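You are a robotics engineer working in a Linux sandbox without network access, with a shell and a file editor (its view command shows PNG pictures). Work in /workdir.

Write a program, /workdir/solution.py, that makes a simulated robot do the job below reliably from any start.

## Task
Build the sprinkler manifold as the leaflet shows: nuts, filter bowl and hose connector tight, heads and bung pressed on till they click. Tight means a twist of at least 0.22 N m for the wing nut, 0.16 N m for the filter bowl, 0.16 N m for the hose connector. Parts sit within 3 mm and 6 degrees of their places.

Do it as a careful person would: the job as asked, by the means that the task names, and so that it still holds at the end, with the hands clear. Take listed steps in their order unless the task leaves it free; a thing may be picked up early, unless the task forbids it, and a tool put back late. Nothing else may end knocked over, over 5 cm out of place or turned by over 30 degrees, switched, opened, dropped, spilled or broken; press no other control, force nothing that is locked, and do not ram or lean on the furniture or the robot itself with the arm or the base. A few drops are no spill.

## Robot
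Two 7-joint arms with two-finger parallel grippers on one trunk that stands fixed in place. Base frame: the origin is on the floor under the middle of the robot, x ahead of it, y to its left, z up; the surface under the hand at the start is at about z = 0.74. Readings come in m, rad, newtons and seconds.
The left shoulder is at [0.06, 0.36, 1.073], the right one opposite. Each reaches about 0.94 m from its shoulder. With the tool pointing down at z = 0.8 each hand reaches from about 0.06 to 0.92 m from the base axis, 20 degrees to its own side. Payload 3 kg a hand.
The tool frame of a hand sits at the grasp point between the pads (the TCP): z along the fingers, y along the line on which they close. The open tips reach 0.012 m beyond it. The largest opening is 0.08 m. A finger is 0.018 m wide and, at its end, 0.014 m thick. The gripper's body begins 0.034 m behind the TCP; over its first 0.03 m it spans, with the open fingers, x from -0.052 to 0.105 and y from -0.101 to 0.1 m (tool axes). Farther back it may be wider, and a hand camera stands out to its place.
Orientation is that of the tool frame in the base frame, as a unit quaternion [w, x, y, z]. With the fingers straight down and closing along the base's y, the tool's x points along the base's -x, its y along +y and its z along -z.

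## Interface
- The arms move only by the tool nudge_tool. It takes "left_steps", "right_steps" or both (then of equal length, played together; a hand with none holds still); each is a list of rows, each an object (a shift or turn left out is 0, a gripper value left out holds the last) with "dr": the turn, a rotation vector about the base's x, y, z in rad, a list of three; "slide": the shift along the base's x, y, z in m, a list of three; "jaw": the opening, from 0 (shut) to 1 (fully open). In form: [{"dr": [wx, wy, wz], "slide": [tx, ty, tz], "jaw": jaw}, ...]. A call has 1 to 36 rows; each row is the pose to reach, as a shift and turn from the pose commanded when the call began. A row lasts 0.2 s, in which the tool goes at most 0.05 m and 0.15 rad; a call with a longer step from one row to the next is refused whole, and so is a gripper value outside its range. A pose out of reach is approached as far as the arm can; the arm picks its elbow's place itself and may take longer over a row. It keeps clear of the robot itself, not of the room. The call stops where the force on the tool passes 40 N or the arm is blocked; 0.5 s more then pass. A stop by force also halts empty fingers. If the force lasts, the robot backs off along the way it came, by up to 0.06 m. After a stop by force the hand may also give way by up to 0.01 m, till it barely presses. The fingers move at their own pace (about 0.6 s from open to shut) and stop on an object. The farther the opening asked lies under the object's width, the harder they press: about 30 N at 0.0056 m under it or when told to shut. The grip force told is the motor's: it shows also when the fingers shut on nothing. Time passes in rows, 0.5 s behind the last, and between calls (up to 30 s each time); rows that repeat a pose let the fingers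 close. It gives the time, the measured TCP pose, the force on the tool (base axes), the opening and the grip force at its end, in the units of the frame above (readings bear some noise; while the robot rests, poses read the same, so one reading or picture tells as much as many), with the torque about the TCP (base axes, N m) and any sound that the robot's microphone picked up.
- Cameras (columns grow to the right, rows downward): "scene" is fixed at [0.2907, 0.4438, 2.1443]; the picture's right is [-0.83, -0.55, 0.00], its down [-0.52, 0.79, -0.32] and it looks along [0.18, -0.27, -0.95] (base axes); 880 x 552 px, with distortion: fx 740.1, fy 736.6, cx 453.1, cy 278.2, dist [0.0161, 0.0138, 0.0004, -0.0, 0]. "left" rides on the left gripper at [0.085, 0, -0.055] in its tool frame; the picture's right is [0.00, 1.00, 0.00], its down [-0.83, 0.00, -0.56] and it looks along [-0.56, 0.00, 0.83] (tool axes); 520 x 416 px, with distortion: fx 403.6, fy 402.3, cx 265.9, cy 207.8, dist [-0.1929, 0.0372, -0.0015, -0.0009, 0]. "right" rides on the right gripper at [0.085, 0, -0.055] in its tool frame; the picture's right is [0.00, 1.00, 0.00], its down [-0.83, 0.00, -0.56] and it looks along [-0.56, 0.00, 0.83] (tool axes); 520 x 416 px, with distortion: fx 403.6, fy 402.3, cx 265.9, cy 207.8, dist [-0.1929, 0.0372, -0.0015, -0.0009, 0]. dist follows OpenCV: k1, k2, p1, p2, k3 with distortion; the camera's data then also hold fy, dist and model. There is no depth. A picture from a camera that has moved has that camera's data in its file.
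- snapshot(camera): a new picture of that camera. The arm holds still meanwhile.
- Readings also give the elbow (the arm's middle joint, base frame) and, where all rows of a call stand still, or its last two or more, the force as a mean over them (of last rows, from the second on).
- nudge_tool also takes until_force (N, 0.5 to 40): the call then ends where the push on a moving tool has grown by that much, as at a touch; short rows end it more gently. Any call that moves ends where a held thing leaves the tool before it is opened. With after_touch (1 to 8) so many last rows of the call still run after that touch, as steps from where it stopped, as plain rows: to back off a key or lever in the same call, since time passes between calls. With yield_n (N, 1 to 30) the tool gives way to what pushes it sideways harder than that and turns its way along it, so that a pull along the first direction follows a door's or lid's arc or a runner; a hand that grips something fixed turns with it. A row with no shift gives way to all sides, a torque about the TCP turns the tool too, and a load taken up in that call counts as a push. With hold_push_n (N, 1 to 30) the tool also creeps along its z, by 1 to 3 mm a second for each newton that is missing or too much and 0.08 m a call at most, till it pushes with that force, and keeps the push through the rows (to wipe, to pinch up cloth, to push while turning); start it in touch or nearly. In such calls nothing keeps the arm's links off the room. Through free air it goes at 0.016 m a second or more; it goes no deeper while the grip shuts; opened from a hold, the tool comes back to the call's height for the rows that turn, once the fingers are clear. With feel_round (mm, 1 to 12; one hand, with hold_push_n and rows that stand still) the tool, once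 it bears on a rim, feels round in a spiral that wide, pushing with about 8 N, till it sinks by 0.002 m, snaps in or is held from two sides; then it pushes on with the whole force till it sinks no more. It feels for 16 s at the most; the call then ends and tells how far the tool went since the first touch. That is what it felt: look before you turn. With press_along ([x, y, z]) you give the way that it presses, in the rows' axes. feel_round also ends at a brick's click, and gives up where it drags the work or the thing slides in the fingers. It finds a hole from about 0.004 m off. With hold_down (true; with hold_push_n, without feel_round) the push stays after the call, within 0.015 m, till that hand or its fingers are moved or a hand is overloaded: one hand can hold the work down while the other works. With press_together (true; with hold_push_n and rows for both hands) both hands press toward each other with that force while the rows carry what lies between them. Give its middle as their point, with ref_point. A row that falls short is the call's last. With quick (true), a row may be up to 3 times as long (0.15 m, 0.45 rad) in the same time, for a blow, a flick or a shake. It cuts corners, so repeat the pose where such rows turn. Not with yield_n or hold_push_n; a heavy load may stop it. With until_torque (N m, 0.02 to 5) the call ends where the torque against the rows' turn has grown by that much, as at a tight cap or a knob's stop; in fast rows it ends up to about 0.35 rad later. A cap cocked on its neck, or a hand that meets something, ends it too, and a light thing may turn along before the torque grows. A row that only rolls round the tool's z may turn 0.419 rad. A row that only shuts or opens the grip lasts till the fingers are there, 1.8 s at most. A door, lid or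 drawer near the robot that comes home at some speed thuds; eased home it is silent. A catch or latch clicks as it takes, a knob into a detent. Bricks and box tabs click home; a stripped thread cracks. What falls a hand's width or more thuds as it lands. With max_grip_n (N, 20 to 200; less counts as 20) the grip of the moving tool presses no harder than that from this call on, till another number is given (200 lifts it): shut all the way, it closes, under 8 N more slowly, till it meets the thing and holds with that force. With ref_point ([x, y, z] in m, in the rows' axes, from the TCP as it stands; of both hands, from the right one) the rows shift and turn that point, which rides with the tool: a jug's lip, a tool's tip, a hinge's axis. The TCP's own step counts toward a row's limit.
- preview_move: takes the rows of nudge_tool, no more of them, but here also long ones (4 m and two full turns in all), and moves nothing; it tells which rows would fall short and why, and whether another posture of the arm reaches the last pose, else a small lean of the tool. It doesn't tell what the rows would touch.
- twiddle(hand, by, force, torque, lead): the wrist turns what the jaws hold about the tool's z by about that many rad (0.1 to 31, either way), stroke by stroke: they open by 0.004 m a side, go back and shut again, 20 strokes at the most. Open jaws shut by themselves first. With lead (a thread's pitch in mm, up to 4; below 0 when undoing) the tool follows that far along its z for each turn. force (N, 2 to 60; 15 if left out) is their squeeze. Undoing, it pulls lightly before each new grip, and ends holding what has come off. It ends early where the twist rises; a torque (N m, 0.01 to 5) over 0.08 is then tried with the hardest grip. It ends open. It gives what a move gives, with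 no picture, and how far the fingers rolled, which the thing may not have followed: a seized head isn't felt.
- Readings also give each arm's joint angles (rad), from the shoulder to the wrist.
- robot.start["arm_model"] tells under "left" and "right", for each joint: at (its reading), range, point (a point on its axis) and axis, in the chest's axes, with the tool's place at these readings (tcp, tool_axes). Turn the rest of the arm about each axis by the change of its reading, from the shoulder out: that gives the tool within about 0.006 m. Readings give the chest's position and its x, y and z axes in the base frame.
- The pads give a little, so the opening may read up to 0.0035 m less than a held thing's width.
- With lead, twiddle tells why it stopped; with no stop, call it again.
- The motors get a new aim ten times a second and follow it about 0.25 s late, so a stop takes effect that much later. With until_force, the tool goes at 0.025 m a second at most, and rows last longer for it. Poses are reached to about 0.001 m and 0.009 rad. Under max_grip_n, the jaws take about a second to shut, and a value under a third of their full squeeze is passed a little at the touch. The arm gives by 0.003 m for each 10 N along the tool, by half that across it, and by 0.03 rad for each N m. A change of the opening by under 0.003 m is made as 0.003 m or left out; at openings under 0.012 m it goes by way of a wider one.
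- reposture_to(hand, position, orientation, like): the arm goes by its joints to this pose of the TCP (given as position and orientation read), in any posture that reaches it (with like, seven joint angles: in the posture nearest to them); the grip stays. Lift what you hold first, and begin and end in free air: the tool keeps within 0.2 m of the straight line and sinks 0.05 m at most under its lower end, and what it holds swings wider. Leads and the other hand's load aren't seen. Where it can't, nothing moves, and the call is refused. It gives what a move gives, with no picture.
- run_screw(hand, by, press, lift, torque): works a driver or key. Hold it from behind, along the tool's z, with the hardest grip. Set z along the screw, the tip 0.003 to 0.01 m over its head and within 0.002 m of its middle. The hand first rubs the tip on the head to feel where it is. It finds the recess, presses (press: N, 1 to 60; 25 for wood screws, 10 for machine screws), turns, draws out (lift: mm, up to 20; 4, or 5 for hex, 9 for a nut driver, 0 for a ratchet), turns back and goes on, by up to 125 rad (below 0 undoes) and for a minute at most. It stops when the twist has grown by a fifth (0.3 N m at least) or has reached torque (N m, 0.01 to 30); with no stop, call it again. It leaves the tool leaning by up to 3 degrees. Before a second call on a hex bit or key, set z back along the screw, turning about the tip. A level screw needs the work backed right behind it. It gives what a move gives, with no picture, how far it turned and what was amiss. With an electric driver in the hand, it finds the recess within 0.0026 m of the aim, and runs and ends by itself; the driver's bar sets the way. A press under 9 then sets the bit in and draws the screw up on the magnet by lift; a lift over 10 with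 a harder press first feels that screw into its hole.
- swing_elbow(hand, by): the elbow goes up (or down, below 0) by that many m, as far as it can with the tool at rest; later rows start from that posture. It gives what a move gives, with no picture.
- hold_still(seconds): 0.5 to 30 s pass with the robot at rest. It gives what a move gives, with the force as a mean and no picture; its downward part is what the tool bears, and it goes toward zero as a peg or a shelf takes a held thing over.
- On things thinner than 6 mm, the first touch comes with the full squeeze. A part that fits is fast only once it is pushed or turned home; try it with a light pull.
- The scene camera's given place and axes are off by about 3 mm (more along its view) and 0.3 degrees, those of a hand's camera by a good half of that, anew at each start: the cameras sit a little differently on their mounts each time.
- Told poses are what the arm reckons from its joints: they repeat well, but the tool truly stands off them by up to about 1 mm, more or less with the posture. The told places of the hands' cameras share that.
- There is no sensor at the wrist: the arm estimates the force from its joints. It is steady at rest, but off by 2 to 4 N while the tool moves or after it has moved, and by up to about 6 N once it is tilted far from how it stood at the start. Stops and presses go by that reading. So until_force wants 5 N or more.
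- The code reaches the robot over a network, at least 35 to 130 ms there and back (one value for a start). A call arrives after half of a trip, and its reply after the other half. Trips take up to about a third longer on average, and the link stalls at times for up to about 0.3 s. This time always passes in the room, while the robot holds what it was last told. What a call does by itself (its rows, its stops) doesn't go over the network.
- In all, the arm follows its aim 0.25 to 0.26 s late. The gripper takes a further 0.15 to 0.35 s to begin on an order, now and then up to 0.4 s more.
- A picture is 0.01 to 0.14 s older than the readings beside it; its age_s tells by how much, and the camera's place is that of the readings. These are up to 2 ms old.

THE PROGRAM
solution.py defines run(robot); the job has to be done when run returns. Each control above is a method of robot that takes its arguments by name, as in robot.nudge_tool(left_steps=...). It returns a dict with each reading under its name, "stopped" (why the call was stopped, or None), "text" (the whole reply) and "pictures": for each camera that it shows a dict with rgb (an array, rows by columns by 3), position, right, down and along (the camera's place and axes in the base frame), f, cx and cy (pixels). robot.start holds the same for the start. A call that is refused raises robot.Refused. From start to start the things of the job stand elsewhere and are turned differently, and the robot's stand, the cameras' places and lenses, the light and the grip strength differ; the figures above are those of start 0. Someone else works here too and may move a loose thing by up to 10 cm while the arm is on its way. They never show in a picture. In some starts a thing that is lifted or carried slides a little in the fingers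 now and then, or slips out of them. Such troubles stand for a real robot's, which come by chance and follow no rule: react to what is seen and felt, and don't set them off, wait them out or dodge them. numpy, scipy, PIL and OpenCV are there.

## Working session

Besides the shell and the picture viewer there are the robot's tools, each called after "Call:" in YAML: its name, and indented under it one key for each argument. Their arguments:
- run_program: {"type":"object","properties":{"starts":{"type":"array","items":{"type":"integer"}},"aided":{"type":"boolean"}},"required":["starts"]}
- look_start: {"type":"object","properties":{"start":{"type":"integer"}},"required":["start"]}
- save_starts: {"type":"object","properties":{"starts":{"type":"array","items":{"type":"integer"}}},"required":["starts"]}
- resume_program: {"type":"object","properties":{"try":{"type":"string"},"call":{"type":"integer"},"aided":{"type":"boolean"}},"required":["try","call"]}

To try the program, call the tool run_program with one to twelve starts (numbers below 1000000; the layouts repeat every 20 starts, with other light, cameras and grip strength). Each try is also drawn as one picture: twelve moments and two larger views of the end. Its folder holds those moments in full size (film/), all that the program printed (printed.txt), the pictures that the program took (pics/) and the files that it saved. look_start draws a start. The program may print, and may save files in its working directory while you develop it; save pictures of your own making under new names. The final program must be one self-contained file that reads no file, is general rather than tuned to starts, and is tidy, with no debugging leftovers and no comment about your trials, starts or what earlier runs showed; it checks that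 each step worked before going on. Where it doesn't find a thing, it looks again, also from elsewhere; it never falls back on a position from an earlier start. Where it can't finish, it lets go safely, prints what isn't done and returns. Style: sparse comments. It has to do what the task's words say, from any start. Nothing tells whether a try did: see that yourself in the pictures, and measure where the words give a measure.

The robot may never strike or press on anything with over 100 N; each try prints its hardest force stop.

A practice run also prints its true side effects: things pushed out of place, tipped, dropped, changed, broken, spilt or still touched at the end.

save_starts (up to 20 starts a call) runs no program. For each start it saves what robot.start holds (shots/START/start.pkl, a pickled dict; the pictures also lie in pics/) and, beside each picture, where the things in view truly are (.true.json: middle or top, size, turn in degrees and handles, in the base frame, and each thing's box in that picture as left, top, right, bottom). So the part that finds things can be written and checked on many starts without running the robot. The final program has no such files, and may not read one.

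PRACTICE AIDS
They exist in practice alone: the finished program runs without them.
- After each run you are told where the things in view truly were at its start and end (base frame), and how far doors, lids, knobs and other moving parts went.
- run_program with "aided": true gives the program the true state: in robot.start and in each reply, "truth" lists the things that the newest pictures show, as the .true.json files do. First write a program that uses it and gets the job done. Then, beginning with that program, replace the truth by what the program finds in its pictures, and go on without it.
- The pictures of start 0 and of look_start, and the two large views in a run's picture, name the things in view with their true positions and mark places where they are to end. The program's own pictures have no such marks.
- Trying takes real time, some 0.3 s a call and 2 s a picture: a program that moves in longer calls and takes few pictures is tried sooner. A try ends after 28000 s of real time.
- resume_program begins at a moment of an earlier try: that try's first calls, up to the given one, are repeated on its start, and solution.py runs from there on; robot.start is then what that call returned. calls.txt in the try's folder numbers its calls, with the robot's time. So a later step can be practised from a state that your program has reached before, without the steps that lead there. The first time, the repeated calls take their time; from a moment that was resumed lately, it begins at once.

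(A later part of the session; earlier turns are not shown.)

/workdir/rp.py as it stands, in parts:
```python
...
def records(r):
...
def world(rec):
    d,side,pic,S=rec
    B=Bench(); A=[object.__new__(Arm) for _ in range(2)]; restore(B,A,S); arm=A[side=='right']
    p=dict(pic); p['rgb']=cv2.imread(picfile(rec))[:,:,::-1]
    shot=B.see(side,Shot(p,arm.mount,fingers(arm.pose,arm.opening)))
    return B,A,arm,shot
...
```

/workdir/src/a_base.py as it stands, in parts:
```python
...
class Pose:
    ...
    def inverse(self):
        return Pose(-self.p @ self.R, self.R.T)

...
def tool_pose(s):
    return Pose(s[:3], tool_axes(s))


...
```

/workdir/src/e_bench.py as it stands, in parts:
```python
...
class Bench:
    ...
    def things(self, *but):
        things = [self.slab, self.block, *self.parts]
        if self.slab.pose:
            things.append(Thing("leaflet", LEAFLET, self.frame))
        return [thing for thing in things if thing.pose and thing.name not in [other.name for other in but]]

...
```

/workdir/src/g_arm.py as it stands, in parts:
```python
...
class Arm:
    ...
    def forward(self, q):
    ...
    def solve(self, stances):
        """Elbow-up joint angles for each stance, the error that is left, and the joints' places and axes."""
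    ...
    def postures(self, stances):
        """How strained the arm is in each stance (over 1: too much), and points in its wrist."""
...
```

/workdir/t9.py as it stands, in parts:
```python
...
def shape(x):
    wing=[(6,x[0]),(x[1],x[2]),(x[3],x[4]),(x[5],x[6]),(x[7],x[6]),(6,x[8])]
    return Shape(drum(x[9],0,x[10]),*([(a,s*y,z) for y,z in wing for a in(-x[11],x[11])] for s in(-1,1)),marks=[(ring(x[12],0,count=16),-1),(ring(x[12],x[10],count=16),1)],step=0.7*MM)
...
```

```bash
cd /workdir; ls runs | tail -12; sed -n 470,492p runs/041*110/calls.txt | cut -c1-330; grep -n -A14 '== hose' runs/041*110/log.txt | cut -c1-260; cat src/a_base.py | sed -n 1,141p
```

```text
040_start101
040_start102
041_start103
041_start104
041_start105
041_start106
041_start107
041_start108
041_start109
041_start110
041_start111
041_start112
470 1112.5 s nudge_tool
471 1112.6 s snapshot
472 1117.4 s nudge_tool
473 1117.5 s snapshot
474 1118.4 s nudge_tool
475 1120.6 s nudge_tool
476 1121.9 s nudge_tool
477 1122.0 s snapshot
478 1127.1 s nudge_tool
479 1128.8 s reposture_to
480 1134.5 s nudge_tool
481 1135.6 s nudge_tool
482 1136.5 s nudge_tool
483 1138.8 s nudge_tool
484 1139.7 s nudge_tool
485 1142.0 s nudge_tool
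486 1142.8 s nudge_tool
487 1145.1 s nudge_tool
488 1145.9 s nudge_tool
489 1148.2 s nudge_tool
490 1149.0 s nudge_tool
491 1151.4 s nudge_tool
492 1152.2 s nudge_tool
129:== hose connector call 466 t 1102.7 cpu 65
130-[469][471] inspect hose connector [(0.81, 90, -239, [-254.0, -98.0, 16.0])]
131- move hose connector left -59/33 -30/-47 4.07 False 10
132-[473]  hover 0.66 [0.86 1.  ] [-0.12 -0.44  0.3 ]
133-[477]  picked 0.54 31.0 [-0.3  -0.12 -0.29]
134-  untwist left [-0.71  0.79  0.8   2.31  0.42 -0.02 -1.6 ]
135-  STOP it fell short [  0.55   0.08   0.8  -27.6  -34.76  22.53] [  0.54   0.08   0.79 -30.   -40.7   23.5 ] [ 0.13  0.96  0.53  1.42 -0.39  1.61  0.29]
136-  STOP stopped in row 2 (left hand): the force on the tool passed its limit at 44 N (the readings [  0.55   0.08   0.81 -27.83 -35.7   23.23] [  0.54   0.08   0.79 -30.   -40.7   23.5 ] [ 0.15  0.96  0.52  1.4  -0.38  1.65  0.28]
137-!! the left arm was stopped: stopped in row 2 (left hand): the force on the tool passed its limit at 44 N (the readings are from after the stop); the commanded pose is now the measured one call 481
138-  STOP stopped in row 8 (left hand): the force on the tool passed its limit at 82 N (the readings [  0.54   0.08   0.82 -29.74 -40.94  23.69] [  0.54   0.08   0.79 -30.   -40.71  23.5 ] [ 0.15  0.99  0.52  1.34 -0.34  1.76  0.22]
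139-!! the left arm was stopped: stopped in row 8 (left hand): the force on the tool passed its limit at 82 N (the readings are from after the stop); the commanded pose is now the measured one call 483
140-  STOP stopped in row 8 (left hand): the force on the tool passed its limit at 44 N (the readings [  0.54   0.08   0.82 -29.68 -40.6   23.43] [  0.54   0.08   0.79 -30.   -40.71  23.5 ] [ 0.16  0.98  0.51  1.34 -0.33  1.75  0.22]
141-!! the left arm was stopped: stopped in row 8 (left hand): the force on the tool passed its limit at 44 N (the readings are from after the stop); the commanded pose is now the measured one call 485
142-  STOP stopped in row 8 (left hand): the force on the tool passed its limit at 43 N (the readings [  0.54   0.08   0.82 -29.71 -40.84  23.52] [  0.54   0.08   0.79 -30.   -40.71  23.5 ] [ 0.17  0.98  0.5   1.35 -0.32  1.74  0.22]
143-!! the left arm was stopped: stopped in row 8 (left hand): the force on the tool passed its limit at 43 N (the readings are from after the stop); the commanded pose is now the measured one call 487
"""Builds the sprinkler manifold in the order of its leaflet."""
from dataclasses import dataclass, replace
from functools import cached_property, partial
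from itertools import combinations, islice

import cv2
import numpy as np
from scipy.ndimage import gaussian_filter1d
from scipy.spatial import ConvexHull
from scipy.spatial.transform import Rotation

MM = 0.001
UP = np.array([0.0, 0.0, 1.0])
DOWNWARD = np.diag([-1.0, 1.0, -1.0])
TABLE_Z, MAT_Z = 0.740, 0.752
CAMERA_AT = np.array([0.085, 0.0, -0.055])
CAMERA_ALONG = np.array([-0.56, 0.0, 0.83])
SEARCH = [(0, 0), (-1, 0), (1, 0), (-2, 0), (2, 0), (-0.5, 0.9), (0.5, -0.9), (1, 0.9), (-1, -0.9), (-3, 0), (3, 0)]
PUSHES = [(13, 0.9), (20, 2.2), (27, 3.4), (34, 4.7)]  # N, and the mm that a part must have sunk by then
GIVE = 0.6 * MM  # of the arm and the pads together, for each newton
WHITE = 256
SLIPPED, FELL_SHORT = "left the tool", "it fell short"
FORK_GAP, FORK_HEIGHT = 9.5 * MM, 11.5 * MM


class Trouble(Exception):
    """A step did not work out."""


def note(*a):  #DEV
    print(*[np.round(x, 2) if isinstance(x, (np.ndarray, float, tuple)) else x for x in a], file=LOG, flush=True)  #DEV
LOG = None  #DEV
np.set_printoptions(suppress=True, linewidth=250)  #DEV
# ---------------------------------------------------------------- geometry (metres and degrees)

def turn(vector):
    return Rotation.from_rotvec(vector).as_matrix()


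def rotvec(matrix):
    return Rotation.from_matrix(matrix).as_rotvec()


def norm(v):
    return np.linalg.norm(v, axis=-1)


def unit(v):
    return v / np.maximum(norm(v), 1e-12)[..., None]


def wrap(degrees, period=360.0):
    return (degrees + period / 2) % period - period / 2


def heading(v):
    return np.degrees(np.arctan2(v[..., 1], v[..., 0]))


def level(yaw):
    yaw = np.radians(yaw)
    return np.stack([np.cos(yaw), np.sin(yaw), 0 * yaw], -1)


def about_z(yaw):
    return turn(np.multiply.outer(np.radians(yaw), UP))


def attitude(yaw, tilt):
    """Axes whose z is tilted toward the yaw and whose y stays level."""
    return about_z(yaw) @ turn([0, np.radians(tilt), 0])


class Pose:
    def __init__(self, p=(0.0, 0.0, 0.0), R=np.eye(3)):
        self.p, self.R = np.array(p, float), np.array(R, float)

    def __call__(self, points):
        return np.asarray(points, float) @ self.R.T + self.p

    def __mul__(self, other):
        return Pose(self(other.p), self.R @ other.R)

    def inverse(self):
        return Pose(-self.p @ self.R, self.R.T)

    def shifted(self, by):
        return Pose(self.p + by, self.R)

    @property
    def axis(self):
        return self.R[:, 2]

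    @property
    def yaw(self):
        return heading(self.R[:, 1]) - 90

    @property
    def tilt(self):
        return np.degrees(np.arccos(np.clip(self.R[2, 2], -1, 1)))


def stance(p, yaw, pitch=0.0):
    """A tool pose as x, y, z, unwrapped yaw and the level vector by which the fingers lean.

    A positive pitch points the fingers along the yaw and lowers the camera.
    """
    yaw, pitch = np.broadcast_arrays(np.array(yaw, float), pitch)
    lean = level(yaw)[..., :2] * pitch[..., None]
    return np.concatenate([np.broadcast_to(p, yaw.shape + (3,)), yaw[..., None], lean], -1)


def tool_axes(s):
    return turn(np.radians(np.stack([s[..., 5], -s[..., 4], 0 * s[..., 3]], -1))) @ about_z(s[..., 3]) @ DOWNWARD


def tool_pose(s):
    return Pose(s[:3], tool_axes(s))


def moved(s, by):
    return s + np.r_[by, 0, 0, 0]


def reaching(point, pad, yaw, pitch):
    """Stances that bring a point of the tool to a point of the room."""
    s = stance(point, yaw, pitch)
    s[..., :3] -= tool_axes(s) @ pad
    return s


def between(stations, step, angle):
    """Stances from the first station (left out) through the others."""
    path = []
    for a, b in zip(stations, stations[1:]):
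        way = b - a
        count = int(np.ceil(max(norm(way[:3]) / step, (abs(way[3]) + norm(way[4:])) / angle, 0.1) - 1e-6))
        path += [a + way * k / count for k in range(1, count + 1)]
```

```bash
cd /workdir; ls runs/041_start110 runs/041_start110/film; cat runs/041_start110/printed.txt | cut -c1-250 | tail -12; cat > q1.py <<'E'
from rp import *
R=records('041_start110')
B,A,arm,shot=world(R[477])
s=np.array([0.54,0.08,0.82,-29.7,-40.9,23.6])
print(B.frame.p,B.frame.yaw)
for z in (0.82,0.79):
    s[2]=z
    q,err,pts,axes=arm.solve(s[None]); print(q,err)
    st,w=arm.postures(s[None]); print(st); print((B.frame.inverse()(w[0])*1000).round())
q=np.array([[0.15,0.99,0.52,1.34,-0.34,1.76,0.22]])
tcp,Rr,pts,axes=arm.forward(q)
print(tcp); print(pts[0].round(3)); print((B.frame.inverse()(pts[0])*1000).round()); print(axes[0].round(2))
P=tool_pose(np.array([0.54,0.08,0.82,-29.7,-40.9,23.6]))
for t in B.things():
    print(t.name,(B.frame.inverse()(t.centre)*1000).round(), 'tool coords top', (P.inverse()(t.pose([0,0,t.shape.height]))*1000).round())
print((P.inverse()(pts[0])*1000).round())
E
./py q1.py
```

```text
runs/041_start110:
calls.txt
cp_169.pkl
cp_28.pkl
cp_327.pkl
cp_346.pkl
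cp_445.pkl
cp_466.pkl
cp_47.pkl
cp_491.pkl
cp_505.pkl
cp_520.pkl
cp_535.pkl
cp_549.pkl
cp_561.pkl
cp_576.pkl
cp_588.pkl
cp_600.pkl
film
film.png
log.txt
pics
printed.txt
shots.pkl
solution.py

runs/041_start110/film:
00_0s.png
01_50s.png
02_116s.png
03_153s.png
04_219s.png
05_311s.png
06_433s.png
07_610s.png
08_845s.png
09_999s.png
10_1168s.png
11_1358s.png
the left arm was stopped: stopped in row 8 (left hand): the force on the tool passed its limit at 59 N (the readings are from after the stop); the commanded pose is now the measured one
the left arm was stopped: stopped in row 8 (left hand): the force on the tool passed its limit at 59 N (the readings are from after the stop); the commanded pose is now the measured one
the left arm was stopped: stopped in row 8 (left hand): the force on the tool passed its limit at 70 N (the readings are from after the stop); the commanded pose is now the measured one
the left arm was stopped: stopped in row 8 (left hand): the force on the tool passed its limit at 49 N (the readings are from after the stop); the commanded pose is now the measured one
the left arm was stopped: stopped in row 8 (left hand): the force on the tool passed its limit at 53 N (the readings are from after the stop); the commanded pose is now the measured one
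the left arm was stopped: stopped in row 9 (left hand): the force on the tool passed its limit at 47 N (the readings are from after the stop); the commanded pose is now the measured one
the left arm was stopped: stopped in row 8 (left hand): the force on the tool passed its limit at 45 N (the readings are from after the stop); the commanded pose is now the measured one
the left arm was stopped: stopped in row 8 (left hand): the force on the tool passed its limit at 52 N (the readings are from after the stop); the commanded pose is now the measured one
the left arm was stopped: stopped in row 8 (left hand): the force on the tool passed its limit at 52 N (the readings are from after the stop); the commanded pose is now the measured one
The green head is pressed down, but no click was heard.
The blue head is pressed down, but no click was heard.
The red head is pressed down, but no click was heard.
[0.68298323 0.00943279 0.752     ] -95.72927726303914
[[0.52701793 0.89914669 0.00004947 1.35897611 0.00278177 1.70758759 0.00798564]] [0.]
[0.]
[[   4.  -15.  204.]
 [ -64.  -45.  273.]
 [  27.  -86.  273.]
 [ -62. -161.  327.]]
[[0.52702938 0.95559679 0.00005145 1.33994725 0.0027802  1.67016646 0.00788894]] [0.]
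[0.]
[[   4.  -15.  174.]
 [ -64.  -45.  243.]
 [  27.  -86.  243.]
 [ -61. -159.  301.]]
[[0.54230062 0.08459948 0.81810996]]
[[0.06  0.36  1.073]
 [0.06  0.36  1.073]
 [0.321 0.321 1.246]
 [0.354 0.274 1.186]
 [0.634 0.053 1.021]
 [0.634 0.053 1.021]
 [0.606 0.048 0.886]]
[[-287. -655.  321.]
 [-287. -655.  321.]
 [-273. -391.  494.]
 [-230. -354.  434.]
 [ -39.  -53.  269.]
 [ -39.  -53.  269.]
 [ -30.  -80.  134.]]
[[ 0.    0.   -1.  ]
 [ 0.15  0.99  0.  ]
 [-0.83  0.12 -0.55]
 [ 0.4   0.82 -0.42]
 [-0.58  0.58  0.58]
 [ 0.61  0.77 -0.16]
 [ 0.64 -0.37  0.68]]
slab [ 0. -1. 24.] tool coords top [-122.    9. -102.]
riser block [295.  35.  12.] tool coords top [-243. -246. -199.]
pipe [  1. -13.  48.] tool coords top [-106.   10. -119.]
left wing nut [-46. -37.  41.] tool coords top [-86.  36. -66.]
right wing nut [ 46. -37.  41.] tool coords top [-111.  -48.  -94.]
filter screen [-80.  -0.  88.] tool coords top [ -51.   83. -125.]
filter bowl [-80.  -0.  93.] tool coords top [ -44.   83. -131.]
bung [140.   0.  71.] tool coords top [-135. -118. -170.]
hose connector [-254.  -98.   16.] tool coords top [ -1. 213.  76.]
short riser's grommet [283. -44.  11.] tool coords top [-192. -267. -142.]
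medium riser's grommet [362. -83.  11.] tool coords top [-189. -355. -140.]
long riser's grommet [337. -27.  11.] tool coords top [-217. -309. -170.]
short riser [214. -77.  40.] tool coords top [-110. -217. -138.]
medium riser [235.  35.  56.] tool coords top [-167. -191. -237.]
long riser [296.  35.  66.] tool coords top [-169. -245. -269.]
green head [ 346. -167.   13.] tool coords top [-130. -374.  -81.]
blue head [438.  45.  13.] tool coords top [-287. -372. -251.]
red head [ 419. -158.   13.] tool coords top [-156. -437. -109.]
leaflet [  0. 248. 137.] tool coords top [  43.   11. -257.]
[[ 563.    5.  236.]
 [ 563.    5.  236.]
 [ 523.  102.  -62.]
 [ 444.   77.  -59.]
 [  83.   24. -206.]
 [  83.   24. -206.]
 [  -2.    5.  -98.]]
```

```bash
cd /workdir; ./py - <<'E'
import cv2
a=cv2.imread('runs/041_start110/film/10_1168s.png'); print(a.shape)
b=cv2.imread('runs/041_start110/film.png'); print(b.shape)
E
```

```text
(400, 640, 3)
(1000, 1280, 3)
```

View /workdir/runs/041_start110/film/10_1168s.png

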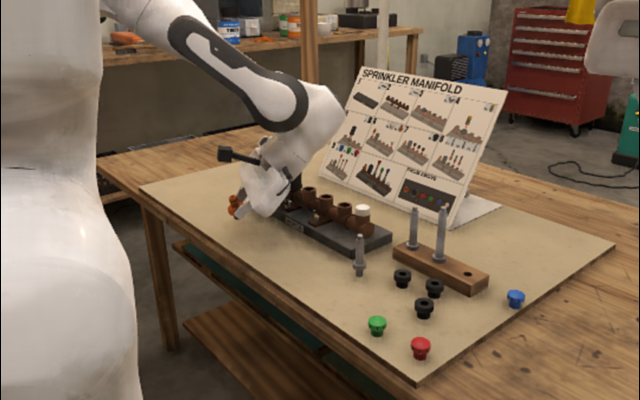

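```bash
cd /workdir; ./py - <<'E'
import cv2,glob,numpy as np
F=['runs/041_start110/film/00_0s.png','runs/041_start110/film/03_153s.png','runs/041_start110/film/07_610s.png','runs/041_start110/film/08_845s.png','runs/041_start110/film/09_999s.png','runs/041_start110/film/01_50s.png']
ims=[cv2.resize(cv2.imread(f)[:280,100:520],None,fx=1.3,fy=1.3,interpolation=cv2.INTER_CUBIC) for f in F]
cv2.imwrite('v/a.png',np.vstack([np.hstack(ims[:3]),np.hstack(ims[3:])]))
E
```

```text
(no output)
```

View /workdir/v/a.png

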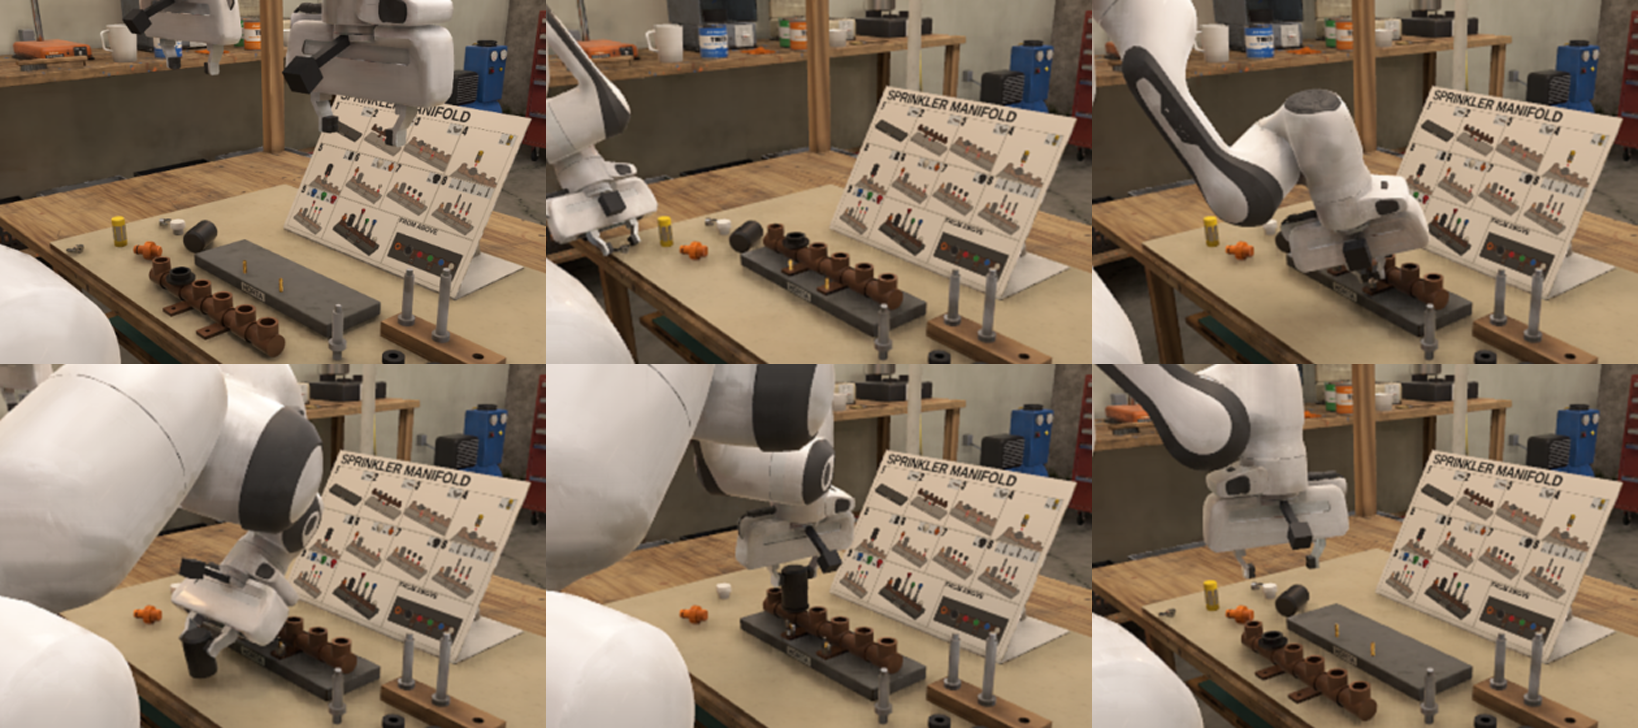

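```bash
cd /workdir; cat st.py; python3 st.py 041 'riser$' | cut -c1-200; python3 st.py 041 'grommet$' | cut -c1-140 | head -32
```

```text
"""st.py RUN part-regex : push statistics"""
import sys,re,glob
for f in sorted(glob.glob('runs/%s_*/log.txt'%sys.argv[1])):
    for sec in open(f).read().split('== ')[1:]:
        name=sec.split(' call')[0]
        if re.search(sys.argv[2],name) and 'push' in sec:
            o=[]
            for l in sec.split('\n'):
                m=re.search(r'move .*(left|right) \S+ (\S+) \S+ True',l)
                if m: o.append(m.group(1)[0]+m.group(2))
                m=re.search(r'push (\d+) (\S+)/\d+ \[(.*)\]',l)
                if m:
                    x,y=map(float,m.group(3).split()); o.append(m.group(2)+('(%.1f,%.1f)'%(x,y) if x*x+y*y>1.5 else ''))
                m=re.search(r'offset \[(.*)\]',l)
                if m: o.append('OFF')
                m=re.search(r'pressed (\d+) (\S+)',l)
                if m: o.append('P%s:%s'%m.groups())
                if 'heard' in l: o.append('*')
                m=re.search(r'seen (\S+) (\S+) \[(.*)\]',l)
                if m: o.append('S%s/%s/%.1f'%(m.group(1),m.group(2),float(m.group(3).split()[2])))
            print(f.split('start')[1].split('/')[0],name[:6],' '.join(o))
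103 short  r30/0 3.9 6.6 19.2 S0.83/0.81/0.1
103 medium r30/0 4.3 18.9 S0.79/0.8/0.7
103 long r r30/0 3.8 6.2 18.7 S0.8/0.83/0.3
104 short  l30/20 6.1 19.5 S0.74/0.93/-0.4
104 medium r30/10 3.9 6.1 18.9 S0.76/0.97/0.6
104 long r r30/30 4.1 19.2 S0.73/1.0/-0.3
105 short  r30/0 4.2 7.3 19.0 S0.77/0.92/0.4
105 medium r15/0 4.0 6.0 19.2 S0.75/0.94/0.8
105 long r r30/0 5.1 18.9 S0.75/0.95/1.3
106 short  r30/0 0.9 3.5 4.5(0.6,2.0) 9.9(2.7,1.6) 18.7(6.3,2.9) S0.14/0.08/-0.4
106 medium r30/0 3.0(1.2,0.2) 8.7 18.2 S0.74/0.86/1.5 P13:-0.31 S0.75/0.97/1.9 P13:-0.21 S0.74/0.94/0.9
106 long r r30/10 3.0 4.2 19.0 S0.78/0.9/0.7
107 short  r30/0 3.2 5.3 19.2(0.6,1.3) S0.75/0.91/0.9
107 medium r30/0 2.9 4.6 18.9 S0.78/0.9/0.6
107 long r r30/10 3.1 5.7 19.2 S0.79/0.89/1.0
108 short  l-30/0 3.9 4.5 19.0 S0.83/0.94/0.1
108 medium r30/0 4.8 18.8 S0.72/0.92/0.7
108 long r r30/0 1.2 1.3 2.9 4.8 9.3(3.5,2.8) S0.14/0.21/3.9
109 short  r30/0 0.5 5.9(0.9,0.9) 19.2 S0.73/0.92/1.0
109 medium r15/0 3.5 5.5 19.2 S0.77/0.97/0.4
109 long r r30/10 -1.4 -0.7 OFF -0.7 -0.5 OFF 3.2 5.4 19.3 S0.76/0.95/0.7
111 short  r30/10 5.1 19.4 S0.76/0.89/0.0
111 medium r15/0 3.6 6.4 19.3 S0.75/0.97/0.6
111 long r r30/10 5.1 19.1 S0.75/0.97/0.5
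112 short  r30/10 4.8 19.3(1.2,0.9) S0.79/0.94/0.0
112 medium r15/0 4.3 18.9 S0.79/0.92/0.7
112 long r r30/10 4.0 5.9 19.1(1.3,0.8) S0.73/0.88/1.1
103 short  l-45/0 5.6 14.3 S0.87/0.84/0.1
103 medium r45/-10 5.8 13.8 S0.86/0.87/0.2
103 long r r-60/-10 3.5 5.8 14.2(2.2,1.1) S0.86/0.9/-0.7
104 short  l-45/10 5.6 14.1 S0.9/0.84/-0.2
104 medium r45/10 5.5 13.5 S0.86/0.84/-0.2
104 long r l60/10 8.4 14.3 S0.77/0.84/-0.8
105 short  r30/0 5.9 14.2 S0.86/0.84/0.2
105 medium r45/0 6.1 11.3(1.3,0.2) 14.7 S0.83/0.84/-0.2
105 long r r-60/-10 5.8 8.0(0.9,0.9) 13.9 S0.86/0.9/0.2
106 short  l-30/0 3.7 5.5(1.2,0.3) 8.0(1.8,0.2) 14.3 S0.88/0.86/0.6
106 medium r45/0 3.6 5.7 15.5(1.4,0.9) S0.79/0.85/2.0 P13:1.15 P20:0.65 S0.86/0.84/0.9
106 long r r45/10 4.2 6.0 15.7(1.3,0.8) S0.8/0.82/0.5
107 short  r30/0 5.3 8.0 15.1(0.2,1.5) S0.84/0.83/0.0
107 medium l-45/10 3.7 6.0(1.4,-0.4) 15.1(1.6,-0.2) S0.77/0.81/0.8
107 long r r45/10 2.6 5.1 7.4 13.3 S0.84/0.84/-0.3
108 short  l-45/0 5.6 14.2 S0.89/0.84/-0.5
108 medium r45/0 5.5 14.0 S0.84/0.83/-0.0
108 long r r60/0 2.8 5.9 7.8 14.5(1.4,0.6) S0.76/0.83/0.1
109 short  r30/0 6.1 10.4 13.8 S0.79/0.86/1.2
109 medium r45/0 6.4 13.9 S0.84/0.86/-0.7
109 long r r75/28 1.1 1.3 7.0(1.7,-0.8) 7.1(1.8,-0.7) S0.65/0.95/6.1 P13:5.19 P20:1.89 P27:1.99 P34:1.29 S0.52/0.74/0.7
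111 short  r30/10 7.5 13.7 S0.88/0.82/-0.5
111 medium r45/0 3.9 7.7 14.8(1.5,0.6) S0.8/0.85/0.8
111 long r l45/10 3.8 10.5(1.0,-0.8) 14.4 S0.83/0.83/-0.7
112 short  r30/0 6.4(1.3,0.2) 14.2 S0.87/0.84/0.1
112 medium r45/0 4.1 8.0 16.0 S0.85/0.85/-0.0
112 long r r60/10 -0.5 -0.2 OFF 2.8 4.9 13.3(1.4,-0.1) S0.77/0.84/-0.4
```

```bash
cd /workdir; cat src/c_sight.py; cat ed.py; cat t6.py
```

```text
# ---------------------------------------------------------------- pictures and model fits

def twisted(pose, twist, pivot):
    R = turn(twist[3:])
    return Pose(R @ (pose.p - pivot) + pivot + twist[:3], R @ pose.R)


def freedom(slide=(0, 0, 0), spin=(0, 0, 0), axes=np.eye(3)):
    """Rows of twists, each as large as its motion is uncertain (mm and degrees)."""
    rows = np.kron(np.eye(2), axes.T) * np.r_[np.array(slide) * MM, np.radians(spin)][:, None]
    return rows[norm(rows) > 0]


def hinged(twists, thing, point):
    """The same turns, but about a point of a thing instead of its centre."""
    return np.hstack([np.cross(twists[:, 3:], thing.centre - thing.pose(point)), twists[:, 3:]])


def leaning(thing):
    """The ways in which a riser can lean in its grommet."""
    return hinged(freedom(spin=np.array([1.5, 1.5, 0]) * thing.is_riser), thing, [0, 0, 0.012])


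def covered(points, eye, things, margin):
    hidden = np.zeros(len(points), bool)
    for thing in things:
        back = thing.pose.inverse()
        hidden |= thing.shape.hides(back(points), back(eye), margin)
    return hidden


class Shot:
    def __init__(self, picture, mount=Pose(), blinds=()):
        axes = np.column_stack([picture[key] for key in ("right", "down", "along")])
        self.told = Pose(picture["position"], Rotation.from_matrix(axes).as_matrix())
        self.pose = self.told * mount
        self.K = np.array([[picture["f"], 0, picture["cx"]], [0, picture["fy"], picture["cy"]], [0, 0, 1]])
        self.dist = np.array(picture["dist"], float)
        self.rgb = np.ascontiguousarray(picture["rgb"])
        self.size = self.rgb.shape[1::-1]
        self.blinds = list(blinds)
        soft = cv2.GaussianBlur(np.sqrt(self.rgb.astype(np.float32) + 4), (0, 0), 0.7)
        self.slopes = [cv2.Scharr(soft, -1, dx, 1 - dx) / 32 for dx in (1, 0)]
        self.bench, self.colours = None, {}

    def project(self, points):
        local = self.pose.inverse()(points)
        xy = local[..., :2] / np.maximum(local[..., 2:], 0.005)
        xy = xy / np.maximum(1, norm(xy)[..., None] / 1.3)
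        x, y = xy[..., 0], xy[..., 1]
        k1, k2, p1, p2, k3 = self.dist
        r = x * x + y * y
        gain = 1 + r * (k1 + r * (k2 + r * k3))
        bent = [x * gain + 2 * p1 * x * y + p2 * (r + 2 * x * x), y * gain + p1 * (r + 2 * y * y) + 2 * p2 * x * y]
        return np.stack(bent, -1) * np.diag(self.K)[:2] + self.K[:2, 2]

    def rays(self, pixels):
        xy = cv2.undistortPoints(np.array(pixels, float).reshape(-1, 1, 2), self.K, self.dist)[:, 0]
        return (np.c_[xy, np.ones(len(xy))] @ self.pose.R.T).reshape(np.shape(pixels)[:-1] + (3,))

    def ground(self, pixels, z):
        rays = self.rays(pixels)
        return self.pose.p + rays * (z - self.pose.p[2]) / np.minimum(rays[..., 2:], -0.01)

    def inside(self, pixels, border=2):
        return ((pixels >= border) & (pixels < np.array(self.size) - 1 - border)).all(-1)

    def faces(self, thing):
        corners = thing.pose(thing.shape.corners[::3])
        return self.inside(self.project(corners)).any() and self.pose.inverse()(corners)[:, 2].min() > 0.02

    def clear(self, points, things):
        return ~(covered(points, self.pose.p, things, -0.3 * MM) | covered(points, self.pose.p, self.blinds, MM))

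    def shows(self, thing, others):
        """The share of a thing's visible surface that has its colour, and the share of its front that is visible."""
        points = thing.pose(thing.shape.skin)
        points = points[~covered(points, self.pose.p, [thing], -0.3 * MM)]
        pixels = self.project(points)
        keep = self.inside(pixels) & self.clear(points, others)
        columns, rows = pixels[keep].round().astype(int).T
        inner = cv2.erode(self.draw([thing]).astype(np.uint8), np.ones((3, 3)))[rows, columns] > 0
        return self.colours[thing.colour][rows, columns][inner].sum() / max(1, inner.sum()), keep.mean()

    def draw(self, things, grow=0, corner=0, size=None):
        mask = np.zeros((self.size if size is None else size)[::-1], np.uint8)
        for thing in things:
            pixels = (16 * (self.project(thing.pose(thing.shape.corners)) - corner)).round().astype(np.int32)
            for piece in np.split(pixels, np.cumsum([len(piece) for piece in thing.shape.pieces])[:-1]):
                cv2.fillConvexPoly(mask, cv2.convexHull(piece), 1, shift=4)
        return (cv2.dilate(mask, np.ones((2 * grow + 1,) * 2, np.uint8)) if grow else mask) > 0

    def contour(self, thing, others):
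        """Visible edge points of a thing: in space, in the picture, and their normals there."""
        points, ways = thing.shape.outline(thing.pose.inverse()(self.pose.p))
        points, ways = thing.pose(points), ways @ thing.pose.R.T
        keep = self.inside(self.project(points), 3)
        points, ways = points[keep], ways[keep]
        keep = self.clear(points, [thing, *others])
        points, ways = points[keep], ways[keep]
        pixels = self.project(points)
        return points, pixels, unit(self.project(points + ways * 1e-4) - pixels)[:, ::-1] * [1, -1]

    def edginess(self, pixels, normals, offsets):
        spots = (pixels[:, None] + normals[:, None] * offsets[:, None]).astype(np.float32)
        gx, gy = (cv2.remap(g, spots, None, cv2.INTER_CUBIC, borderMode=cv2.BORDER_CONSTANT) for g in self.slopes)
        nx, ny = normals[:, 0, None, None], normals[:, 1, None, None]
        across = norm(gx * nx + gy * ny)
        strength = across - 0.6 * norm(gx * ny - gy * nx) - 0.5 * gaussian_filter1d(across, 7, axis=1)
        return np.maximum(strength, 0)

    def shifts(self, points, normals, twists, pivot):
        """How far each twist moves each point along its normal, in pixels."""
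        moves = twists[:, None, :3] + np.cross(twists[:, None, 3:], points - pivot)
        return (((self.project(points + moves * 0.01) - self.project(points)) * normals).sum(-1) / 0.01).T


def align(strength, offsets, J, before, noise=2.0):
    """The step that brings contour points onto edges, and how well they then lie there."""
    step = np.zeros(J.shape[1])
    peak = strength / (strength.max(1, keepdims=True) + 0.12)
    if offsets[-1] > 3:
        n, some = min(3, len(step) - 1), np.arange(0, len(J), len(J) // 200 + 1)
        span = np.minimum(offsets[-1] / np.maximum(np.abs(J[:, :n]).max(0), 1e-6), 4)
        grids = [np.linspace(-1, 1, count) for count in (21, 21, 11)[:n]]
        trials = np.stack(np.meshgrid(*grids), -1).reshape(-1, n) * span
        cells = ((trials @ J[some, :n].T - offsets[0]) * 2).round().astype(int).clip(0, len(offsets) - 1)
        votes = gaussian_filter1d(peak, 2, axis=1)[some, cells].mean(1)
        step[:n] = trials[np.argmax(votes - 0.002 * ((trials + before[:n]) ** 2).sum(1))]
    for width in (2.0, 1.6, 1.3, 1.1, 1.0, 0.9, 0.8, 0.8, 0.8, 0.8):
        weights = peak ** 2 * np.exp(-0.5 * ((offsets - (J @ step)[:, None]) / width) ** 2)
        total = weights.sum(1) + 1e-9
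        trust = total / (total + 0.5) / noise ** 2
        step = np.linalg.solve((J.T * trust) @ J + np.eye(len(step)), (J.T * trust) @ (weights @ offsets / total) - before)
    cells = ((J @ step - offsets[0]) * 2).round().astype(int).clip(0, len(offsets) - 1)
    found = strength[np.arange(len(J)), cells]
    return step, found / (found + 0.1)


def fit(thing, shots, twists, others=(), reach=(8, 3, 3)):
    """Moves a thing within its freedom till its edges lie on those seen; returns pose and score.

    A small thing may also swell a little, so that its size is not taken for its distance.
    """
    pivot, total, score = thing.centre, np.zeros(len(twists)), 0.0
    pose, swell = thing.pose, 0.03 * (thing.shape.radius < 0.08)
    for pixels_off in reach:
        offsets = np.arange(-pixels_off, pixels_off + 0.1, 0.5)
        strengths, Js = [], []
        for shot in shots:
            points, pixels, normals = shot.contour(thing.at(pose), others)
            if len(points):
                outward = ((pixels - shot.project(pose(thing.shape.middle))) * normals).sum(1)
                strengths.append(shot.edginess(pixels, normals, offsets))
                Js.append(np.c_[shot.shifts(points, normals, twists, pivot), swell * outward])
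        count = sum(map(len, Js))
        if count < 12:
            return thing.pose, 0.0
        step, found = align(np.vstack(strengths), offsets, np.vstack(Js), np.r_[total, 0], max(2, count ** 0.5 / 4))
        total, score = total + step[:-1], found.mean()
        pose = twisted(thing.pose, total @ twists, pivot)
    return pose, score


def calibrate(shots, things, others, mount):
    """Finds how a hand camera sits from pictures taken with the wrist turned; also moves the things."""
    lens = freedom((1.7, 1.7, 2.2), (0.17, 0.17, 0.17))
    loose = freedom((5, 5, 0), (0, 0, 2))
    starts, pivots = [t.pose for t in things], [t.centre for t in things]
    total, scores = np.zeros(6 + 3 * len(things)), []
    total[:6] = np.r_[mount.p, rotvec(mount.R)] / np.diag(lens)
    for pixels_off in (7, 5, 3, 3, 3):
        offsets = np.arange(-pixels_off, pixels_off + 0.1, 0.5)
        strengths, Js = [], []
        for shot in shots:
            for k, thing in enumerate(things):
                points, pixels, normals = shot.contour(thing, [t for t in [*things, *others] if t is not thing])
                if len(points):
                    J = np.zeros((len(points), len(total)))
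                    J[:, :6] = -shot.shifts(points, normals, lens @ np.kron(np.eye(2), shot.told.R.T), shot.told.p)
                    J[:, 6 + 3 * k:9 + 3 * k] = shot.shifts(points, normals, loose, pivots[k])
                    strengths.append(shot.edginess(pixels, normals, offsets))
                    Js.append(J)
        step, found = align(np.vstack(strengths), offsets, np.vstack(Js), total)
        scores = [part.mean() for part in np.split(found, np.cumsum([len(J) for J in Js])[:-1])]
        total = total + step
        mount = twisted(Pose(), total[:6] @ lens, np.zeros(3))
        for shot in shots:
            shot.pose = shot.told * mount
        for k, thing in enumerate(things):
            thing.pose = twisted(starts[k], total[6 + 3 * k:9 + 3 * k] @ loose, pivots[k])
    return mount, min(scores)


def sub(p,a,b):
    p='src/'+p if '/' not in p else p
    s=open(p).read(); assert s.count(a)==1,(p,s.count(a),a); open(p,'w').write(s.replace(a,b))
def span(p,a,b,new):
    p='src/'+p if '/' not in p else p
    s=open(p).read(); i=s.index(a); j=s.index(b,i) if b else len(s); open(p,'w').write(s[:i]+new+s[j:])
from vis import *
import sys
D=dataset()
class Rb: pass
def layout(n):
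    rb=Rb(); rb.start=pickle.load(open('shots/%d/start.pkl'%n,'rb'))
    T=list(D[n+20]['T']) if n+20 in D else []
    for f in glob.glob('shots/%d/pics/*.true.json'%n):
        for t in json.load(open(f))['things']:
            if not any(k['name']==t['name'] and norm(np.array(k['centre'])-t['centre'])<0.012 for k in T): T.append(t)
    B=Bench(); by=lambda n:[t for t in T if t['name']==n]
    if by('mounting slab'): t=by('mounting slab')[0]; c=np.array(t['centre']); yaw=t['yaw']
    else:
        r=(by('long riser')+by('medium riser'))[0]; yaw=r['yaw']; c=np.array(r['centre'])-(0.295 if r['name'][0]=='l' else 0.235)*level(yaw)-0.035*level(yaw+90)
    yaw=wrap(yaw+90,180)-90
    B.frame=B.slab.pose=Pose([*c[:2],MAT_Z],about_z(yaw)); B.block.pose=B.frame*Pose([0.295,0.035,0])
    used=[]
    for p in B.parts:
        c=[t for t in by(tname(p.name)) if not any(t is u for u in used)]
        if not c: continue
        t=c[0]; used.append(t); yw=t['yaw']
        if p.shape is NUT: yw-=90
        tilt=t['tilt'] if t['tilt'] in(0,180) else p.lying
        sup=t['foot_top_z'][0] if tilt in(0,180) else (MAT_Z if abs(B.frame.inverse()(t['centre'])[0])<0.455 else TABLE_Z)
        p.pose=resting(p,attitude(yw,tilt),np.array(t['centre']),sup).pose
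    if not B.pipe.pose: B.pipe.pose=B.frame*Pose([0,-0.15,0])
    return B,[Arm(rb,s) for s in('left','right')]
def d(s): return '%d/%d'%(s[3],np.sign(s[4:]@level(s[3])[:2])*round(norm(s[4:])))
if __name__=='__main__':
  for n in [int(a) for a in sys.argv[1].split(',')]:
    B,A=layout(n); t0=time.time(); out=[]
    for p in B.parts:
        o=p.name.replace("riser's ",'')+':'
        J=object.__new__(Job); J.bench,J.arms=B,A
        if p.pose:
            J.inspect=lambda q:None
            def pick(q,m):
                global o,cur
                cur=q,m
                if q is not p: o+=' [%s]'%q.name
                if m.merit<3 or not m.final or norm(m.place[4:])>21: o+=' %s %s>%s m%.1f'%(m.grasp.arm.side[0],d(m.grasp.stance),d(m.place),m.merit)+'E'*int(m.grasp.endwise)
            def set_down(a,pl):
                global o
                q,m=cur; q.pose=settled(q.at(m.landing)).pose; o+=' @%d,%d'%tuple(B.frame.inverse()(q.centre)[:2]*1000)+('LYING' if q.pose.tilt>1 else ' t%d'%m.landing.tilt)
            J.pick,J.set_down,J.insert=pick,set_down,lambda a,b:None
            try: J.bring(p)
            except Trouble as e: o+=' NONE'
        p.mounted=True
        p.pose=B.goal(p); P=Planner(B,A,p)
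        if p.shape is NUT: r=Planner(B,A,p,(B.slab,B.pipe)).fork_stroke(); o+=' FORK '+(str((r[0].side[0],r[1].keywords['lean'],int(r[2]))) if r else 'NONE')
        if p.shape in(BOWL,CONNECTOR): r=P.gripping_stroke(); o+=' TURN '+(str((r[0].side[0],r[1].keywords['pitch'],int(r[2]),int(r[3]))) if r else 'NONE')
        if p.push and not P.pressing(): o+=' NOPRESS'
        if not o.endswith(':'): out.append(o)
    print(n,np.round(B.frame.p[:2],2),'%.0fs'%(time.time()-t0),' | '.join(out),flush=True)
```

```bash
cd /workdir; grep -A200 '== red head' runs/041_start109/log.txt | cut -c1-170 | grep -v strangers | head -90; grep -h ' move ' runs/041_*/log.txt | grep True | awk '{n=split($(NF-3),a,"/"); if (a[2]>12 || a[2]<-12) print}'
```

```text
== red head call 720 t 1593.5 cpu 77
[722][724] inspect red head [(0.84, 180, 0, [494.0, 69.0, 1.0])]
 move red head right 45/30 150/-60 3.77 False 90
[726]  hover 0.63 [0.94 1.  ] [-0.21  0.3   0.09]
[730]  picked 0.56 24.6 [0.09 0.07 0.21]
  set down True 0.94
[738][740] inspect red head [(0.64, 75, -31, [-66.0, -175.0, 12.0])]
 move red head left -30/-30 -90/45 5.49 True 0
[743]  hover 0.44 [0.92 1.  ] [-1.78  0.38 -0.16]
[747]  picked 0.43 24.6 [-0.17 -0.02 -0.57]
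[749]  hold 0.51 [ 0.27 -0.09  0.13] 0.57 [ 4.18 -0.12 -2.42] 4.51 [0.84 0.81]
  riser 0.76 [ 0.29  1.95 57.27]
  push 7 -1.7/9 [0.02 0.52]
  push 13 -1.5/9 [ 0.42 -0.08]
[755]  hold 0.54 [ 0.34 -0.09 -0.32] 0.62 [ 2.44 -0.02 -2.72] 10.13 [0.94 0.8 ]
  riser 0.76 [ 0.24  2.14 57.26]
  offset [-1  0]
  push 7 -1.6/9 [-0.36 -0.37]
  push 13 -1.6/9 [ 0.14 -0.47]
[761]  hold 0.61 [ 0.28 -0.13 -0.06] 0.64 [ 3.62 -0.16 -2.09] 0.94 [0.9  0.82]
  riser 0.72 [ 0.32  2.01 57.26]
  offset [1 0]
  push 7 -1.1/9 [-0.24 -0.43]
  push 13 -1.2/9 [0.36 0.57]
[767]  hold 0.62 [ 0.23 -0.05  0.02] 0.57 [ 3.46 -0.07 -1.89] 0.45 [0.94 0.82]
  riser 0.78 [ 0.13  2.5  57.25]
  offset [-2  0]
  push 7 -0.9/9 [0.64 0.28]
  push 13 -0.9/9 [0.64 0.18]
[773]  hold 0.59 [-0.2   0.05 -0.19] 0.57 [ 3.02  0.06 -2.4 ] 0.3 [0.89 0.82]
  riser 0.74 [ 0.02  2.2  57.26]
  offset [2 0]
  push 7 -1.3/9 [0.32 0.58]
  push 13 -1.2/9 [0.72 0.08]
[779]  hold 0.64 [ 0.12 -0.1   0.01] 0.57 [ 3.32 -0.1  -1.97] 0.31 [0.88 0.82]
  track 0.66 [-2.46  0.3  -0.01] -0.48
  riser 0.62 [ 1.53  1.76 57.25]
  offset [-0.5  0.9]
  push 7 -1.2/9 [-0.01  0.11]
  push 13 -1.2/9 [-0.51  0.31]
[785]  hold 0.62 [-0.12  0.05 -0.2 ] 0.58 [ 2.97  0.05 -2.23] 0.37 [0.85 0.82]
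  track 0.53 [ 2.58 -0.14  0.1 ] 0.54
  riser 0.74 [-0.03  2.02 57.26]
  offset [ 0.5 -0.9]
  push 7 -1.5/9 [0.44 0.15]
  push 13 -1.5/9 [ 0.04 -0.35]
[791]  hold 0.65 [0.27 0.01 0.05] 0.57 [ 3.32  0.01 -1.73] 0.14 [0.88 0.82]
  riser 0.73 [-0.23  1.92 57.27]
  offset [1.  0.9]
  push 7 -1.1/9 [0.71 0.25]
  push 13 -1.0/9 [ 0.61 -0.75]
[797]  hold 0.63 [-0.15 -0.13 -0.13] 0.59 [ 2.89 -0.14 -2.13] 0.12 [0.85 0.83]
  riser 0.76 [-0.42  2.23 57.26]
  offset [-1.  -0.9]
  push 7 -1.0/9 [0.32 0.23]
  push 13 -0.9/9 [ 0.52 -0.27]
[803]  hold 0.55 [ 1.1   0.34 -1.02] 0.58 [ 3.27  0.34 -1.59] 0.09 [0.69 0.8 ]
  riser 0.73 [ 0.51  2.29 57.25]
[805]  hold 0.61 [ 0.75  0.04 -0.58] 0.64 [ 1.02  0.04 -0.88] 6.48 [0.63 0.79]
  riser 0.66 [ 1.09  2.07 57.25]
  offset [-3  0]
  push 7 0.2/9 [0.15 0.29]
  push 13 0.2/9 [0.05 0.29]
[811]  hold 0.61 [ 0.53 -0.12 -0.76] 0.72 [ 0.29 -0.16 -0.69] 5.17 [0.54 0.78]
  track 0.66 [-2.35  1.27 -0.06] 0.99
  riser 0.5 [ 2.53  1.81 57.22]
[813]  hold 0.72 [ 0.37  0.04 -0.47] 0.73 [-0.08  0.04 -0.09] 2.38 [0.6  0.78]
  track 0.58 [ 1.16 -0.04  0.11] 0.44
  riser 0.48 [ 2.09  1.89 57.23]
  offset [3 0]
  push 7 2.0/9 [0.3 0.3]
  push 13 5.5/9 [-0.1  0.6]
   heard snap 1754.2
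  push 20 10.1/9 [0.6 0.1]
[821]!! the pipe is not where it was call 821
  untwist left [-0.18  0.93  0.71  1.34  0.63  0.83 -1.75]
[825][827][830][832] survey: missing [] weak []
[834][835]  track 0.6 [ 2.27 -0.54  0.04] -0.15
  seen 0.24 0.6 [ 0.01 -0.06  6.63] 2.27 t 1789.0
!! the red head is not in its place call 835
[837][839][842][844] survey: missing ['red head'] weak []
[846][848][851][853] survey: missing ['red head'] weak []
[855][857][860][862] survey: missing ['red head'] weak []
[864][866][868][871][873][875] survey: missing ['red head'] weak []
!! the red head was not found call 875
[877][879][882][884] survey: missing ['red head'] weak []
[886][888][891][893] survey: missing ['red head'] weak []
[895][897][899][902][904][906] survey: missing ['red head'] weak []
!! the red head was not found call 906
[908][910][913][915] survey: missing ['red head'] weak []
 move short riser left -15/20 30/20 6.5 True 0
 move long riser right -45/30 30/30 5.65 True 0
 move green head right 105/20 30/20 6.44 True 0
 move red head right 84/-42 105/33 5.05 True 0
 move bung left -105/30 -30/30 5.16 True 0
 move long riser's grommet right -98/-51 75/28 2.94 True 0
 move red head left -30/-30 -90/45 5.49 True 0
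 move red head right 0/20 45/20 6.6 True 0
```

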